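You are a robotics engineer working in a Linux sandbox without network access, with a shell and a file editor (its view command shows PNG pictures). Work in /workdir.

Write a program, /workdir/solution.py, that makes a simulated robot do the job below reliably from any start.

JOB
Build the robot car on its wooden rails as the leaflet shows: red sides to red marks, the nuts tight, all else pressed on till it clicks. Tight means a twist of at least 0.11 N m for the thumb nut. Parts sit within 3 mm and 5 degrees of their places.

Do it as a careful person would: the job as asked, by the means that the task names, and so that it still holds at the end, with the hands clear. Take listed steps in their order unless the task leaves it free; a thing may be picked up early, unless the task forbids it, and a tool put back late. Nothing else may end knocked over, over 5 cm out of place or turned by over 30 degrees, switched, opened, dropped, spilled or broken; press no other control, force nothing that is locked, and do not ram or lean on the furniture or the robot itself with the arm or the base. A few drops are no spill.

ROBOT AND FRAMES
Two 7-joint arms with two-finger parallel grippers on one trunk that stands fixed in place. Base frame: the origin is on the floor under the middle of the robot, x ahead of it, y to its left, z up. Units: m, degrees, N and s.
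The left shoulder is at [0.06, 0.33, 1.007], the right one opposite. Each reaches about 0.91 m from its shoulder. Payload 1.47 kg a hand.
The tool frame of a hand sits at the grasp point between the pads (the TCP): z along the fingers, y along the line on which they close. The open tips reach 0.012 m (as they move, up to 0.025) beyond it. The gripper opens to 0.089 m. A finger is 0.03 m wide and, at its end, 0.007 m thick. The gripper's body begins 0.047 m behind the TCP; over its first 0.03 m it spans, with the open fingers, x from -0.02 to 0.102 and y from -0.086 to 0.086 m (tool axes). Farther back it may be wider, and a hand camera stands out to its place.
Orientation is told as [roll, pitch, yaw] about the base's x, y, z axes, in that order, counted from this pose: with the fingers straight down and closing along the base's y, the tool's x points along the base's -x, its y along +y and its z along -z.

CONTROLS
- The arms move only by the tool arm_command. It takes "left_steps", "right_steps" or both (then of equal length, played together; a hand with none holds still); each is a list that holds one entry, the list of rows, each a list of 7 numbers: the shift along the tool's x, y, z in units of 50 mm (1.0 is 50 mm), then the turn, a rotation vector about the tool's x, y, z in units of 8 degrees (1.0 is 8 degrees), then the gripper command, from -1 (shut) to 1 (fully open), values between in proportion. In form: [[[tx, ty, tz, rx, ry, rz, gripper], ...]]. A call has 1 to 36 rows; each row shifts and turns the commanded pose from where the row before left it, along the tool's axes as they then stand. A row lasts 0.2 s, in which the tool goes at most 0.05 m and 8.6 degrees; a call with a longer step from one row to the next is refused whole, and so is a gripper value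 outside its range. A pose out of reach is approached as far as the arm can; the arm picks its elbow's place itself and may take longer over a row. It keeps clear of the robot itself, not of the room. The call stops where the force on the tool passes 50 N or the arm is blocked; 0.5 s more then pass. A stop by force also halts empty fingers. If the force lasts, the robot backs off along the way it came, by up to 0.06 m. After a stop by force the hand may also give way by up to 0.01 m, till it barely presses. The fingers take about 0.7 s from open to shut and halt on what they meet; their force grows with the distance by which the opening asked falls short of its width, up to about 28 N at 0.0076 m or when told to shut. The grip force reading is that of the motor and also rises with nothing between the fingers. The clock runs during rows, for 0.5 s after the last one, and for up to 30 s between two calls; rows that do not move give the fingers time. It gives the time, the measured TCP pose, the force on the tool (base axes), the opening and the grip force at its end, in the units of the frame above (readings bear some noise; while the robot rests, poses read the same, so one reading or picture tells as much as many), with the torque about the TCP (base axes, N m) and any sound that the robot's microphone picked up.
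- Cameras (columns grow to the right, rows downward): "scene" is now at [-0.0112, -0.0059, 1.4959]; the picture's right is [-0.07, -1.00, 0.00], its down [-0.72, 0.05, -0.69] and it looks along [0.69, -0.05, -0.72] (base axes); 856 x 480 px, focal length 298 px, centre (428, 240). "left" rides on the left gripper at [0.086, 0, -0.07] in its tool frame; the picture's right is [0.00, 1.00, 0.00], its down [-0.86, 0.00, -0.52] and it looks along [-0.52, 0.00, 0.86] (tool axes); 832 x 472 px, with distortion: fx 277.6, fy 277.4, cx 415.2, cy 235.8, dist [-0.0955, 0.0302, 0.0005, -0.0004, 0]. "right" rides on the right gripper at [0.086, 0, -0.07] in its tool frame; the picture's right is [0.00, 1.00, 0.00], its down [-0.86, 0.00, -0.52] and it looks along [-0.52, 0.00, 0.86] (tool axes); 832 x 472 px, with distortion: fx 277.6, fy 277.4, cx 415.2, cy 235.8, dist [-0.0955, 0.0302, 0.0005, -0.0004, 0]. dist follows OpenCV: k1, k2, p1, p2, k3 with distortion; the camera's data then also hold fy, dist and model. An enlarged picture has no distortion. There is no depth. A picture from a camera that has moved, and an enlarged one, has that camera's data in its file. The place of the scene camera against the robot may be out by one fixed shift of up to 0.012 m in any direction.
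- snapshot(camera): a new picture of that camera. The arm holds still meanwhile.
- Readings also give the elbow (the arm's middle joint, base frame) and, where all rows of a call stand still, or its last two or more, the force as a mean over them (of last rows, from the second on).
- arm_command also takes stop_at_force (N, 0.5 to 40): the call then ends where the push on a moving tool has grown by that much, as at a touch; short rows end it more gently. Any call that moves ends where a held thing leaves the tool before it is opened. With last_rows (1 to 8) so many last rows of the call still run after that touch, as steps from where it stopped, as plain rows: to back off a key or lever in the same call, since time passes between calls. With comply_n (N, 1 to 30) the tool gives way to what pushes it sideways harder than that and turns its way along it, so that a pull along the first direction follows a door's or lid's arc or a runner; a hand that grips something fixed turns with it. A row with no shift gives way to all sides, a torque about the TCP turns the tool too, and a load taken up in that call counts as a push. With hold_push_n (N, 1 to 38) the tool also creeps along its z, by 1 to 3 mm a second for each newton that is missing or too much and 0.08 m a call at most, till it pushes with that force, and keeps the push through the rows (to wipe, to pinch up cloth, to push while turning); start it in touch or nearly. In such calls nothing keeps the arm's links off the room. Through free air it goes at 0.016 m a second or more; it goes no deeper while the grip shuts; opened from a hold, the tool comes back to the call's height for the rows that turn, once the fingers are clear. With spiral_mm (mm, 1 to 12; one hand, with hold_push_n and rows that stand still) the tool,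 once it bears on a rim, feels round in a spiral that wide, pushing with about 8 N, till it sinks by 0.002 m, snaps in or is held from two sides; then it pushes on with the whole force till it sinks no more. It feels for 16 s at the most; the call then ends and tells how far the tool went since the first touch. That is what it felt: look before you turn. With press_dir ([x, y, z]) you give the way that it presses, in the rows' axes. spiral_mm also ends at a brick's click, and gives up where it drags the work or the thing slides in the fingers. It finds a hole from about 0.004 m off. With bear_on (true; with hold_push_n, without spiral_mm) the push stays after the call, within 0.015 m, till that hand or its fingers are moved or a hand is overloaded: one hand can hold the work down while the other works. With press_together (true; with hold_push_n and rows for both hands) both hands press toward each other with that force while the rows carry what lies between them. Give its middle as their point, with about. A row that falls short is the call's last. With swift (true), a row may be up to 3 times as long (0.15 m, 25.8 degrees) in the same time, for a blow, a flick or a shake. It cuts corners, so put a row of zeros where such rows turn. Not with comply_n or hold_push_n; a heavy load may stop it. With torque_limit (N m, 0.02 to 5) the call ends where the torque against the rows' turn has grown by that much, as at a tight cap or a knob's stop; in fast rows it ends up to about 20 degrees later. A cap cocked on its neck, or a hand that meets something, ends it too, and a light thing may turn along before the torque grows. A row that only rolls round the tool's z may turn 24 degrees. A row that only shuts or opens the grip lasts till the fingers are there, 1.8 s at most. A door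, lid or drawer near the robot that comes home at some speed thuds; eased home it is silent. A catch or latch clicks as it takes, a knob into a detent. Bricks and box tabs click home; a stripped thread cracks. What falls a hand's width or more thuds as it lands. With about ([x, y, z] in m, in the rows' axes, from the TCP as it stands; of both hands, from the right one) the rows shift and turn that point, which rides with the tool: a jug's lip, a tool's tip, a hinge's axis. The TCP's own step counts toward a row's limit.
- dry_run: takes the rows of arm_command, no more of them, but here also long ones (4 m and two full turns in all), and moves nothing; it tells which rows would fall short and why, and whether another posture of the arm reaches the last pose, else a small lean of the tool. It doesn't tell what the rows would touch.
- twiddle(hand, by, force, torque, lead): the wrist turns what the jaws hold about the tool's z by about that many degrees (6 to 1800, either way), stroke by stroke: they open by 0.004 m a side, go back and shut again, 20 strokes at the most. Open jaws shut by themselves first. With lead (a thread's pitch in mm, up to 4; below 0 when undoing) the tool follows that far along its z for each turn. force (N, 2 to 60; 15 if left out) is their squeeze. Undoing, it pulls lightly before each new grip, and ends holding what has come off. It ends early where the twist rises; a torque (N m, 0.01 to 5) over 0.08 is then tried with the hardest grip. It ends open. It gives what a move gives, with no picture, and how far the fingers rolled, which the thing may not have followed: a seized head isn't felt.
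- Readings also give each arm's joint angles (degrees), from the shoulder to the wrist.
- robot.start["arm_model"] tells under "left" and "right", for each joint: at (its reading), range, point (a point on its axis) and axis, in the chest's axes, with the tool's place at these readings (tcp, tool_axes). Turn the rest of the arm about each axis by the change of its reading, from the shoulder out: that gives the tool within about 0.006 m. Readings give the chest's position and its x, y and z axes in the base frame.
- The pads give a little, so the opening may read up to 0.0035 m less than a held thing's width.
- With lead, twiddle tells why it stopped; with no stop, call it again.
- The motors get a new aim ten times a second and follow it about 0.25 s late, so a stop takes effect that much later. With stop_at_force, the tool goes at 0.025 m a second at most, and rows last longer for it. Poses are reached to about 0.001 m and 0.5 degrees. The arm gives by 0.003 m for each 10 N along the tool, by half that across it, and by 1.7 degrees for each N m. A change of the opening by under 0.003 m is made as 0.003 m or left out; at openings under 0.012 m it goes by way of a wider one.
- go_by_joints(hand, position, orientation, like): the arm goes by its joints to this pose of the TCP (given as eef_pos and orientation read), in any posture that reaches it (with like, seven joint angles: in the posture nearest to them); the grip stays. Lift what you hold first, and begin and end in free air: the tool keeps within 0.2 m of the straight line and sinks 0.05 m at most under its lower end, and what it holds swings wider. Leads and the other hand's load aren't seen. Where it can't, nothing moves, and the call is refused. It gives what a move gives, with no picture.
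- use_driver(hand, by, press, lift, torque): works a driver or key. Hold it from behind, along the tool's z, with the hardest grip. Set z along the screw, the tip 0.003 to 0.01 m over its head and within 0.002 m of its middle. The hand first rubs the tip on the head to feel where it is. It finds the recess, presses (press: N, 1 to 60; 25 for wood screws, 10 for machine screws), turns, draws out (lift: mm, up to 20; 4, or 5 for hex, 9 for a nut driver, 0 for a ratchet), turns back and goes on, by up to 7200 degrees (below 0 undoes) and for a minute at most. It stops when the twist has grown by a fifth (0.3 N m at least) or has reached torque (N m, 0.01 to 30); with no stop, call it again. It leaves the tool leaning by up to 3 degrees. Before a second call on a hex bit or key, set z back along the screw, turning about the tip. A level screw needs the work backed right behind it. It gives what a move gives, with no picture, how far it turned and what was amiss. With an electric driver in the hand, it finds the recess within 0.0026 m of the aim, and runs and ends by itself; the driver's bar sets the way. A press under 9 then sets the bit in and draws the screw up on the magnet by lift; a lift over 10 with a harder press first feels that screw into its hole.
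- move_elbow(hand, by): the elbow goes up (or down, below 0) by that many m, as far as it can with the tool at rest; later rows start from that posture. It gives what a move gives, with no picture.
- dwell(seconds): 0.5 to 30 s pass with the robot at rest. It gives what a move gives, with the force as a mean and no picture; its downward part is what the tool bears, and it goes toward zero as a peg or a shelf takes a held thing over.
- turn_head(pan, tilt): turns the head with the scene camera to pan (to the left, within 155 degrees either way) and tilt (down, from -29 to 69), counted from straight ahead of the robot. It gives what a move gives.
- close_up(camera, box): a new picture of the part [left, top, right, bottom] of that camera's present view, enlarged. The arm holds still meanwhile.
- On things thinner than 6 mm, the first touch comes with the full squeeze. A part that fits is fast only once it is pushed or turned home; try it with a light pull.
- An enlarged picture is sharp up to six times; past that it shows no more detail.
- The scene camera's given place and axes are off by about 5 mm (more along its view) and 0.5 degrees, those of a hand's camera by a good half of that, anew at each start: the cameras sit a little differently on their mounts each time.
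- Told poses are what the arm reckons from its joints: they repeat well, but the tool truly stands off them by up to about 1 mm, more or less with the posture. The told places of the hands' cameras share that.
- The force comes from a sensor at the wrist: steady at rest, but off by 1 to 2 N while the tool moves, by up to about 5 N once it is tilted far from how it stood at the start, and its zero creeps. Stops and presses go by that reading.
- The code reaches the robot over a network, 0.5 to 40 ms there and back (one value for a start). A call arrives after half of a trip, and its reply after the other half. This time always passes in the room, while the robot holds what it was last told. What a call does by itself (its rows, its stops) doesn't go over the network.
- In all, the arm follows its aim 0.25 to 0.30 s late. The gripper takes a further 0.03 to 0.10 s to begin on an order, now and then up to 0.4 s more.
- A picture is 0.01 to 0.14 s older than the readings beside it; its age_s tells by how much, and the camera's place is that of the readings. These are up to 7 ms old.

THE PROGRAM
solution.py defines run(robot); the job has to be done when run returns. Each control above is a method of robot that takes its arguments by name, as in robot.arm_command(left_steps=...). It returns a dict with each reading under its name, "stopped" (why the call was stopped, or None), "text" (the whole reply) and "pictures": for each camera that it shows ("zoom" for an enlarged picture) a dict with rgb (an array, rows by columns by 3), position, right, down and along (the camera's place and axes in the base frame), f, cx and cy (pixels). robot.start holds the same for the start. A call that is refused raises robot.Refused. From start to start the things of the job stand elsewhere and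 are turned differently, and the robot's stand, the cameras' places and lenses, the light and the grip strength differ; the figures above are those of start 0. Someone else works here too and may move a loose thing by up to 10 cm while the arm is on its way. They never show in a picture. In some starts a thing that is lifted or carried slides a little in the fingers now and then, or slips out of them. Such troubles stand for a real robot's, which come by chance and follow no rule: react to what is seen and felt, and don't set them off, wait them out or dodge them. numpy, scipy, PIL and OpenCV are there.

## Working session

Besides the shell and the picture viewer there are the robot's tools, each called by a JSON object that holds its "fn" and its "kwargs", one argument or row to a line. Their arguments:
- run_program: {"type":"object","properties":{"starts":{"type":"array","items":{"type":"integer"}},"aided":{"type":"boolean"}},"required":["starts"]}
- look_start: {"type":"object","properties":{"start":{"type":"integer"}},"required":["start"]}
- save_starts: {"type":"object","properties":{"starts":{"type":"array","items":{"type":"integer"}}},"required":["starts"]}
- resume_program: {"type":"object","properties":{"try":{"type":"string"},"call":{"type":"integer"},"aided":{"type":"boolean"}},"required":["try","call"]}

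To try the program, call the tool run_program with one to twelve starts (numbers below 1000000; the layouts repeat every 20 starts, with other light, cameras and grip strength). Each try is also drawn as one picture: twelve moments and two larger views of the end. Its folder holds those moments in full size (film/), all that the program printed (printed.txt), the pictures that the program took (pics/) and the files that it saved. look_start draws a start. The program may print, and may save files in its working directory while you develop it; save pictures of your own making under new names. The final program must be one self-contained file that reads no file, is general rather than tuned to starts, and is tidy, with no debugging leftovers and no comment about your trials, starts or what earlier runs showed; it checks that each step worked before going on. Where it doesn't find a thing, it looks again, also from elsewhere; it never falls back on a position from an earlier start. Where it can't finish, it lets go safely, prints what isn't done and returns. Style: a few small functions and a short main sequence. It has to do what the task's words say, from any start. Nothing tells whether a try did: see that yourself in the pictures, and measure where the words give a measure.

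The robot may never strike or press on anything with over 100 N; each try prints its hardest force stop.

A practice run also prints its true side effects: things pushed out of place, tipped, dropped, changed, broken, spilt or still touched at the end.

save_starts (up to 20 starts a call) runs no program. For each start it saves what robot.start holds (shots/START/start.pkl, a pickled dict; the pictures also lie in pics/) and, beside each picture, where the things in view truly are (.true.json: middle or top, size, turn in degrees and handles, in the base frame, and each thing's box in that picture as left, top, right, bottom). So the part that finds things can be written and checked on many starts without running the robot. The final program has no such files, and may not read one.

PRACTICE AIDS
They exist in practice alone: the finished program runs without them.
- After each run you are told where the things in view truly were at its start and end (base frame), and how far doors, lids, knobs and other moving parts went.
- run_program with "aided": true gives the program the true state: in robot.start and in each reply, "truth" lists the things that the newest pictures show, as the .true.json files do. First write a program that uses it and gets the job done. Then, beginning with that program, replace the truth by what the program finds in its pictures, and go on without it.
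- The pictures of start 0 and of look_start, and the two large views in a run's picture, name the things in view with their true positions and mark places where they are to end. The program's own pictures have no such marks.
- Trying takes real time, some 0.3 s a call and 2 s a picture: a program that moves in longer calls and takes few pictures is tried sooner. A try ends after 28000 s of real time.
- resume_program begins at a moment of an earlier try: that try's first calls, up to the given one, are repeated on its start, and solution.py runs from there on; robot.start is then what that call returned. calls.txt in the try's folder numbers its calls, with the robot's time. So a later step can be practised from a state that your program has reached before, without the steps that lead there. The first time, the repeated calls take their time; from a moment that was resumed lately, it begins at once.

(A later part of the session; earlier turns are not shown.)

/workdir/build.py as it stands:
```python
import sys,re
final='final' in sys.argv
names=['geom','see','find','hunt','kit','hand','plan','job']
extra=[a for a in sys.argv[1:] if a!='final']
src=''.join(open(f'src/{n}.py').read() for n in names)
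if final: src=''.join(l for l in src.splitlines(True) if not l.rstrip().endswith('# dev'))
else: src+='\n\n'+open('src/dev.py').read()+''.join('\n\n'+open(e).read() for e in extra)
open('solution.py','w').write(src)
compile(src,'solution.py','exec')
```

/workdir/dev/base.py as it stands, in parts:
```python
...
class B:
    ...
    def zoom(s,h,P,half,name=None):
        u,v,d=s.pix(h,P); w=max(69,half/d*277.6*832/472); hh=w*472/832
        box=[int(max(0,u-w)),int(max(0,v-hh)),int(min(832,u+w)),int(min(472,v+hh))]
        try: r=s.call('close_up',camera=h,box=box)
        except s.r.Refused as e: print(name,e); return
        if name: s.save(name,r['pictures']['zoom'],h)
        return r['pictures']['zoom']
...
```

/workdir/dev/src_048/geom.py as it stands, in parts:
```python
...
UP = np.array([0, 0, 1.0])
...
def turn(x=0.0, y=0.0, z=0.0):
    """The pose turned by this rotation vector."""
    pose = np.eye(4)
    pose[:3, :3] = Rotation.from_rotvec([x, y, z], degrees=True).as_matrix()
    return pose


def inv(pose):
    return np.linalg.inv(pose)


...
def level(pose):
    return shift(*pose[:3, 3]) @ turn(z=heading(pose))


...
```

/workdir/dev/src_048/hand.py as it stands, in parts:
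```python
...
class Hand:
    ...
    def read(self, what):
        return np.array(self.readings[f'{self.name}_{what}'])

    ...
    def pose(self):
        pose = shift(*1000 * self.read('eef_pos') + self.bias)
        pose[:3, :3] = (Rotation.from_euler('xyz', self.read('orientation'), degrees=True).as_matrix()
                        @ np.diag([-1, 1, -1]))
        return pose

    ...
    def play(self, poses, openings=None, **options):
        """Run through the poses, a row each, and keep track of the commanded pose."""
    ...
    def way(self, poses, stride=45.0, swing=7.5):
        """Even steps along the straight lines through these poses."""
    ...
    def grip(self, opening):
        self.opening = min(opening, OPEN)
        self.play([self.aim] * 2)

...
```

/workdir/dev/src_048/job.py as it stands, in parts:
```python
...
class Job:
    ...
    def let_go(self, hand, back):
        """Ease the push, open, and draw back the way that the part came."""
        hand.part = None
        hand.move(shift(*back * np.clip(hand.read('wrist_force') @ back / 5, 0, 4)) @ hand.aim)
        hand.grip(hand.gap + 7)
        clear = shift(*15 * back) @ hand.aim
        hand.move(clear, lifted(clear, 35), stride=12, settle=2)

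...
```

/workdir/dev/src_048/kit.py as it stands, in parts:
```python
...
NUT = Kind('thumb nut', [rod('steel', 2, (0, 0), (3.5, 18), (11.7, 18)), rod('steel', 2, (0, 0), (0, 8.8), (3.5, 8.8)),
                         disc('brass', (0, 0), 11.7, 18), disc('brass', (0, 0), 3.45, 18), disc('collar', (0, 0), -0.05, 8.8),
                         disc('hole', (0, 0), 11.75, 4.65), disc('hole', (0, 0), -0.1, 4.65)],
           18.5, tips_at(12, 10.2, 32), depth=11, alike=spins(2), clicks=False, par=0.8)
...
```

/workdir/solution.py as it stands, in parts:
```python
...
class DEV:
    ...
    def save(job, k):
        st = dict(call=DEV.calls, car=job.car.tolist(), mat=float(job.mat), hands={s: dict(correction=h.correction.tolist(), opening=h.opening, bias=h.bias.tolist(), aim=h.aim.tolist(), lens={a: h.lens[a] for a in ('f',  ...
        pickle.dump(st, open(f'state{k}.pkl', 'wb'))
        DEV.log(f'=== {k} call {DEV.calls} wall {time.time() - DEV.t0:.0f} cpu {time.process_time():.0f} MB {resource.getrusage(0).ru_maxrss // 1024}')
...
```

```bash
cd /workdir && cat > dev/x_retight5.py <<'E'
def run(robot):
    start = dict(robot.start)
    start.update({k: v for k, v in robot.dwell(seconds=0.5).items() if k != 'pictures'})
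    start['pictures'] = {n: {} for n in ('left', 'right')}; start['arm_model'] = {n: {} for n in ('left', 'right')}
    class R:
        Refused = robot.Refused
        def __getattr__(self, n): return getattr(robot, n)
    r = R(); r.start = start
    job = Job(r); hand = min(job.hands, key=lambda h: h.pose[2, 3]); hand.opening = 0
    grasp = max(NUT.grasps[:2], key=lambda g: (hand.pose @ inv(g))[2, 2]); stud = level(hand.pose @ inv(grasp))
    def yaw():
        t = robot.snapshot(camera=hand.name).get('truth') or []
        y = [(int(x['yaw']), round(1000 * x['centre'][2])) for x in t if x['name'] == 'thumb nut' and abs(x['centre'][0] - .672) < .01 and abs(x['centre'][1] + .01) < .01]
        return f"{y[0] if y else None}F{np.round(hand.read('wrist_force')).astype(int).tolist()}T{hand.read('wrist_torque')[2]}"
    print(yaw())
    arc = [stud @ turn(z=k) @ grasp for k in range(96, -1, -4)]
    for n in range(2):
        for opening in 0, NUT.width + 8:
            hand.grip(NUT.width + 8); out = [yaw()]
            hand.play(hand.way(arc[::-4], swing=17) + [arc[0]] * 2, swift=True); out.append(yaw())
            hand.aim = hand.pose
            hand.play([arc[0]] * 2, [hand.opening, opening]); hand.opening = opening; out.append(yaw())
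            for k, p in enumerate(arc[1:]):
                hand.play([p])
                if k % 4 == 3: out.append(yaw())
            print(opening, ' '.join(out))
    job.let_go(hand, UP); print(yaw())
E
python3 build.py dev/x_retight5.py
```

```text
(no output)
```

{"fn": "resume_program", "kwargs": {
  "try": "052_start116",
  "call": 969,
  "aided": true
}}

```text
start 116: the program ran to its end; ended at 1600 s after 150 calls; force stops 0; side effects: none; picture: runs/056_start116/film.png
truly, at the start (base frame, m): gear motor middle [0.607, 0.085, 0.762], turned 177.0 degrees; gear motor middle [0.606, -0.195, 0.762], turned 3.0 degrees; long spacer middle [0.712, 0.08, 0.769], turned -90.0 degrees; long spacer middle [0.712, -0.19, 0.769], turned -90.0 degrees; long spacer middle [0.712, 0.13, 0.769], turned -90.0 degrees; long spacer middle [0.712, -0.24, 0.769], turned -90.0 degrees; upper deck middle [0.774, 0.235, 0.77], turned -90.0 degrees; motor strap middle [0.587, 0.15, 0.763], turned -90.0 degrees; motor strap middle [0.587, -0.26, 0.763], turned -90.0 degrees; green power pack middle [0.652, -0.27, 0.765], turned -90.0 degrees; motor driver unit middle [0.652, 0.16, 0.764], turned -90.0 degrees; headlight bar middle [0.586, -0.355, 0.764], turned -90.0 degrees; thumb nut middle [0.747, -0.32, 0.757], turned -90.0 degrees; thumb nut middle [0.747, -0.37, 0.757], turned -90.0 degrees; thumb nut middle [0.697, -0.32, 0.757], turned -90.0 degrees; thumb nut middle [0.697, -0.37, 0.757], turned -90.0 degrees
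truly, at the end (base frame, m): gear motor middle [0.756, -0.015, 0.795], turned -123.0 degrees; long spacer middle [0.671, -0.01, 0.802], turned -88.0 degrees; long spacer middle [0.799, -0.017, 0.802], turned -89.0 degrees; upper deck middle [0.735, -0.055, 0.827], turned -90.0 degrees; motor strap middle [0.758, -0.02, 0.798], turned -90.0 degrees; motor driver unit middle [0.667, -0.055, 0.799], turned -90.0 degrees; headlight bar middle [0.634, -0.055, 0.798], turned -90.0 degrees; thumb nut middle [0.747, -0.32, 0.757], turned -90.0 degrees; thumb nut middle [0.672, -0.01, 0.829], turned 77.0 degrees; thumb nut middle [0.8, -0.017, 0.829], turned -120.0 degrees; thumb nut middle [0.799, -0.093, 0.829], turned -141.0 degrees; grey receiver unit middle [0.613, 0.24, 0.761], turned -90.0 degrees; stub aerial middle [0.818, -0.345, 0.795], turned -90.0 degrees; car wheel middle [0.808, 0.094, 0.782], turned 0.0 degrees; car wheel middle [0.808, -0.204, 0.782], turned -180.0 degrees; car chassis middle [0.719, -0.055, 0.799], turned -90.0 degrees
(84, 829)F[1, -1, -1]T0.23
0 (84, 829)F[-1, 0, 1]T0.07 (84, 829)F[0, 1, 0]T-0.02 (84, 829)F[-2, 0, 1]T0.09 (84, 829)F[0, 3, 0]T0.06 (81, 829)F[0, 2, 0]T0.02 (79, 829)F[0, 4, -1]T0.1 (79, 830)F[1, -1, -1]T0.06 (79, 830)F[-1, -2, 0]T0.11 (79, 830)F[2, -1, 0]T0.17
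26.5 (79, 829)F[0, 0, 1]T0.03 (79, 829)F[0, 0, 0]T-0.02 (79, 829)F[0, 0, 0]T0.01 (79, 829)F[0, 0, 0]T0.0 (79, 829)F[0, 0, 0]T-0.02 (79, 829)F[-1, 0, 0]T-0.02 (79, 829)F[-1, 0, 0]T-0.01 (79, 829)F[-1, 0, 0]T0.01 (79, 829)F[0, 0, 0]T0.04
0 (79, 829)F[0, 0, 1]T0.04 (80, 829)F[0, 0, 0]T0.03 (80, 829)F[0, -1, 0]T0.02 (80, 829)F[1, 2, 0]T0.13 (76, 829)F[0, 0, 0]T0.0 (76, 830)F[-1, 0, -1]T0.13 (76, 830)F[-1, 0, -1]T0.0 (76, 831)F[1, -1, -1]T0.14 (76, 830)F[-1, -1, 0]T0.16
26.5 (76, 829)F[0, 0, 1]T0.07 (76, 829)F[0, 0, 0]T0.0 (76, 829)F[0, 0, 0]T-0.01 (77, 829)F[0, 0, 0]T-0.02 (77, 829)F[0, 0, 0]T-0.03 (77, 829)F[-1, 0, 0]T-0.06 (77, 829)F[-1, 0, 0]T0.0 (77, 829)F[-1, 0, 0]T0.06 (77, 829)F[0, 0, 1]T0.03
(77, 829)F[0, 0, 1]T0.06
```

```bash
cd /workdir && cp dev/final_048.py solution.py && cmp solution.py runs/052_start116/solution.py && echo restored && python3 - <<'E'
import glob,itertools,json
from PIL import Image, ImageDraw
rows=[]
for run in sorted(x.split('/')[1] for x in glob.glob('runs/048_*')+glob.glob('runs/052_*')):
    L=[l.split() for l in open(f'runs/{run}/calls.txt')]
    cl=[int(l[0]) for l in L if l[3]=='close_up']
    pics=sorted(glob.glob(f'runs/{run}/pics/*zoom.png'),key=lambda f:int(f.split('/')[-1].split('_')[0]))
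    assert len(cl)==len(pics),(len(cl),len(pics))
    for k,g in itertools.groupby(L,key=lambda l:l[3]):
        g=list(g)
        if k=='close_up' and len(g)>=4:
            i=cl.index(int(g[0][0]))
            rows.append((run,g[0][1],[(cl[j],pics[j]) for j in (i-3,i-2,i-1,i+4,i+5,i+6)]))
w,h=320,182
for n,part in enumerate((rows[:6],rows[6:])):
    S=Image.new('RGB',(6*w,len(part)*h))
    for r,(run,t,ps) in enumerate(part):
        for c,(call,f) in enumerate(ps):
            im=Image.open(f).convert('RGB').resize((w,h),Image.LANCZOS)
            ImageDraw.Draw(im).text((3,3),f'{run[-3:]} @{t} call {call} '+('before' if c<3 else 'after'),fill=(255,0,255))
            S.paste(im,(c*w,r*h))
    S.save(f'dev/recov_{n}.png')
print([(r[0],r[1]) for r in rows])
E
```

```text
restored
[('048_start107', '532.7'), ('048_start107', '859.1'), ('048_start107', '1812.8'), ('048_start109', '80.4'), ('048_start113', '93.9'), ('052_start114', '43.6'), ('052_start115', '190.1'), ('052_start116', '204.1'), ('052_start117', '324.9'), ('052_start119', '78.2'), ('052_start120', '332.5')]
```

View /workdir/dev/recov_0.png

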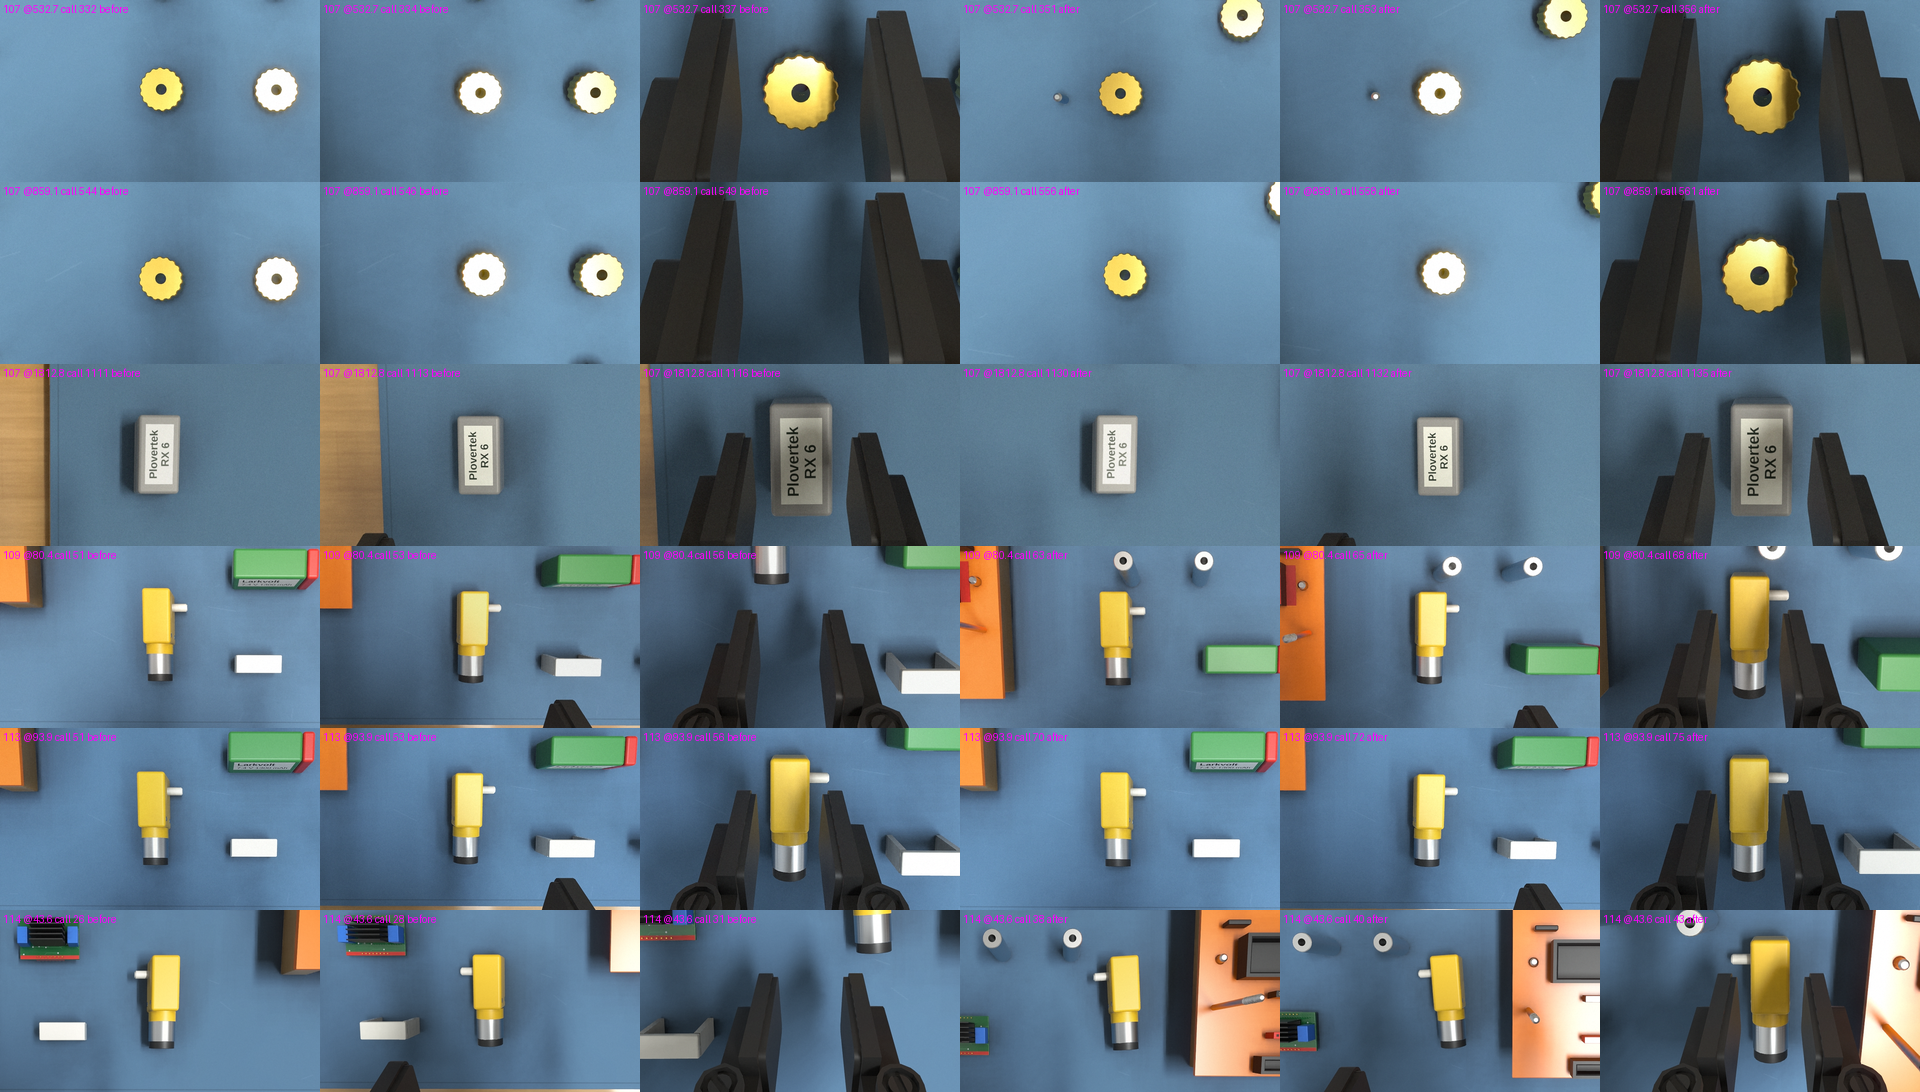

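View /workdir/dev/recov_1.png

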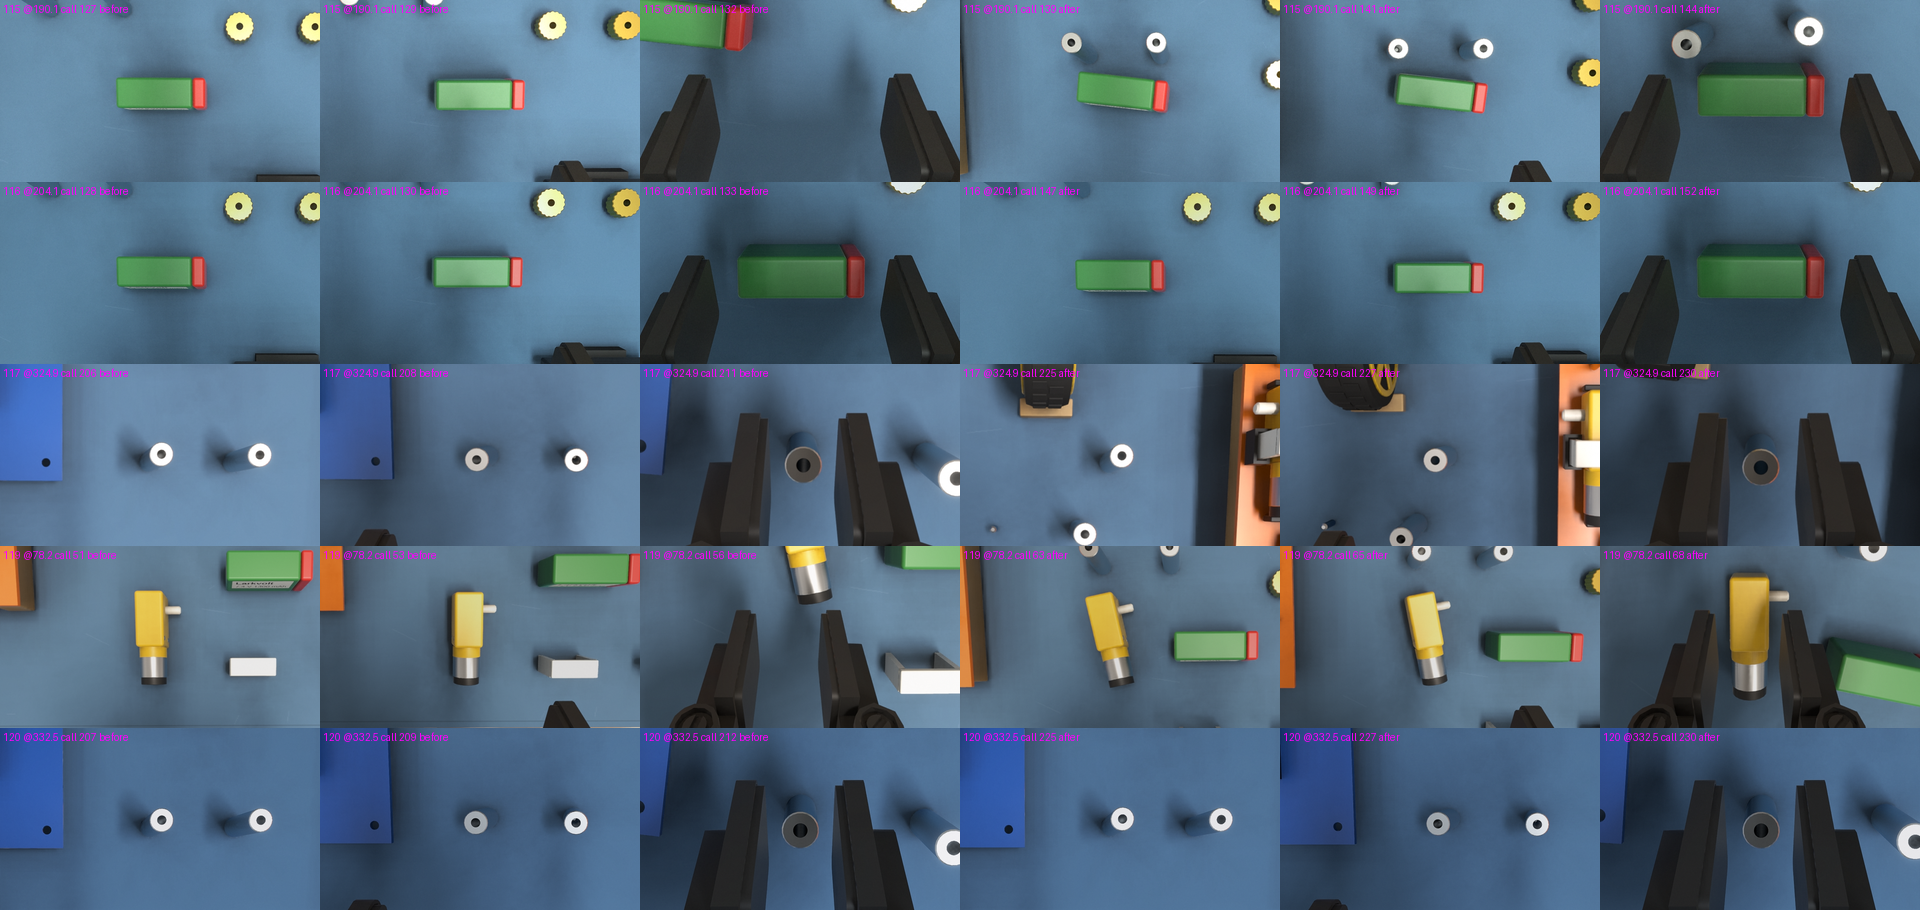

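```bash
cd /workdir && sed -n 1226,1260p solution.py; for x in "052_start116 133 143" "052_start117 211 221" "052_start120 212 221" "048_start113 56 66" "048_start107 337 347" "048_start107 1116 1126" "052_start118 123 136"; do set -- $x; echo -n "$1: "; awk -v a=$2 -v b=$3 '$1>=a && $1<=b {printf "%s:%s(%.1f) ", $1, substr($4,1,3), $2-p} {p=$2}' runs/$1/calls.txt; echo; done; grep -nE "DEV|open\(|truth|start [0-9]|trial" solution.py; python3 -m pyflakes solution.py 2>&1 | head; sed -n 1,22p solution.py; cmp solution.py runs/048_start107/solution.py && echo same-as-run
```

```text
    def pick(self, kind, shape, move):
        _, hand, pose, grasp, width, _ = move
        across = (pose @ grasp)[:3, 1]
        up = unit(UP - across * across[2])
        hand.opening = min(width + GAPE, OPEN)
        self.travel(hand, shift(*30 * up) @ pose @ grasp, stride=30, settle=2)
        middle = place(pose, kind.centre)
        view = hand.look(middle, kind.size.max() / 2 + 14)
        others = [*view.hand, self.whole]
        if len(visible_edges(view, shape.solids, pose, others)[0]) > 20:
            pose, found = fit(view, shape.solids, pose, [1.2, 1.2, 0.5, 0.1, 0.1, 1], others, shift(*middle))
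            if found < 0.45:
                raise Trouble(f'the {kind.name} has moved')
        goal = pose @ grasp
        hand.move(shift(*25 * up) @ goal, goal, stride=5, settle=1, stop_at_force=6)
        if np.linalg.norm((hand.aim - goal)[:3, 3]) > 3:
            raise Trouble(f'something is in the way to the {kind.name}')
        hand.grip(max(0, width - 12))
        if abs(hand.gap - width) > 3.5:
            raise Trouble(f'the {kind.name} is not in the fingers')
        hand.part, hand.held = kind, inv(hand.aim) @ pose

    def lift(self, hand):
        if hand.move(lifted(hand.aim, 16), stride=5, stop_at_force=12)['stopped']:
            self.let_go(hand, UP)
            raise Trouble('the part is stuck')

    def put_down(self, hand, pose):
        """Lower the held part to this pose, or till it touches, and leave it there."""
        self.travel(hand, lifted(pose, 14) @ inv(hand.held), stride=25, settle=2)
        self.sight_part(hand, hand.look(place(hand.aim @ hand.held, hand.part.centre), hand.part.size.max() / 2 + 14))
        goal = pose @ inv(hand.held)
        hand.move(lifted(goal, 8), lifted(goal, -2), stride=2, settle=1, stop_at_force=2.5)
        self.let_go(hand, UP)

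052_start116: 133:clo(0.0) 134:arm(2.4) 135:arm(1.2) 136:arm(1.3) 137:arm(1.5) 138:arm(0.8) 139:arm(1.1) 140:arm(2.0) 141:arm(1.9) 142:clo(0.1) 143:clo(0.0) 
052_start117: 211:clo(0.0) 212:arm(2.3) 213:arm(1.1) 214:arm(1.3) 215:arm(2.4) 216:arm(0.7) 217:arm(1.1) 218:arm(1.9) 219:arm(2.3) 220:clo(0.0) 221:clo(0.1) 
052_start120: 212:clo(0.1) 213:arm(2.2) 214:arm(1.4) 215:arm(1.5) 216:arm(0.8) 217:arm(1.2) 218:arm(2.0) 219:arm(2.2) 220:clo(0.0) 221:clo(0.1) 
048_start113: 56:clo(0.0) 57:arm(2.5) 58:arm(1.2) 59:arm(1.4) 60:arm(1.7) 61:arm(0.8) 62:arm(1.1) 63:arm(2.0) 64:arm(2.0) 65:clo(0.1) 66:clo(0.0) 
048_start107: 337:clo(0.0) 338:arm(2.5) 339:arm(1.2) 340:arm(1.3) 341:arm(2.4) 342:arm(0.8) 343:arm(1.1) 344:arm(2.0) 345:arm(2.1) 346:clo(0.1) 347:clo(0.0) 
048_start107: 1116:clo(0.0) 1117:arm(2.4) 1118:arm(1.1) 1119:arm(1.4) 1120:arm(2.8) 1121:arm(0.8) 1122:arm(1.1) 1123:arm(2.0) 1124:arm(2.0) 1125:clo(0.0) 1126:clo(0.1) 
052_start118: 123:arm(2.6) 124:clo(0.0) 125:clo(0.1) 126:arm(3.1) 127:clo(0.0) 128:arm(1.8) 129:clo(0.0) 130:dry(3.1) 131:arm(2.2) 132:clo(0.0) 133:arm(2.4) 134:arm(1.2) 135:arm(1.4) 136:arm(3.7) 
python3.13: No module named pyflakes
"""Builds the robot car.

The kit is modelled as convex solids. For each step of the leaflet, a hand's camera finds the part by its
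colours and outlines, a planner chooses a hand and a hold, and the part is lined up by sight and set in by
feel. A click, a picture or the wrist's torque tells whether the step worked; if not, it starts anew from
wherever the part lies then.
"""
import collections
import contextlib
import functools
import itertools

import cv2
import numpy as np
from scipy.spatial import ConvexHull, cKDTree
from scipy.spatial.transform import Rotation

# ---------------------------------------------------------------- poses (mm, degrees)

UP = np.array([0, 0, 1.0])
SIDES = (1, -1)

same-as-run
```

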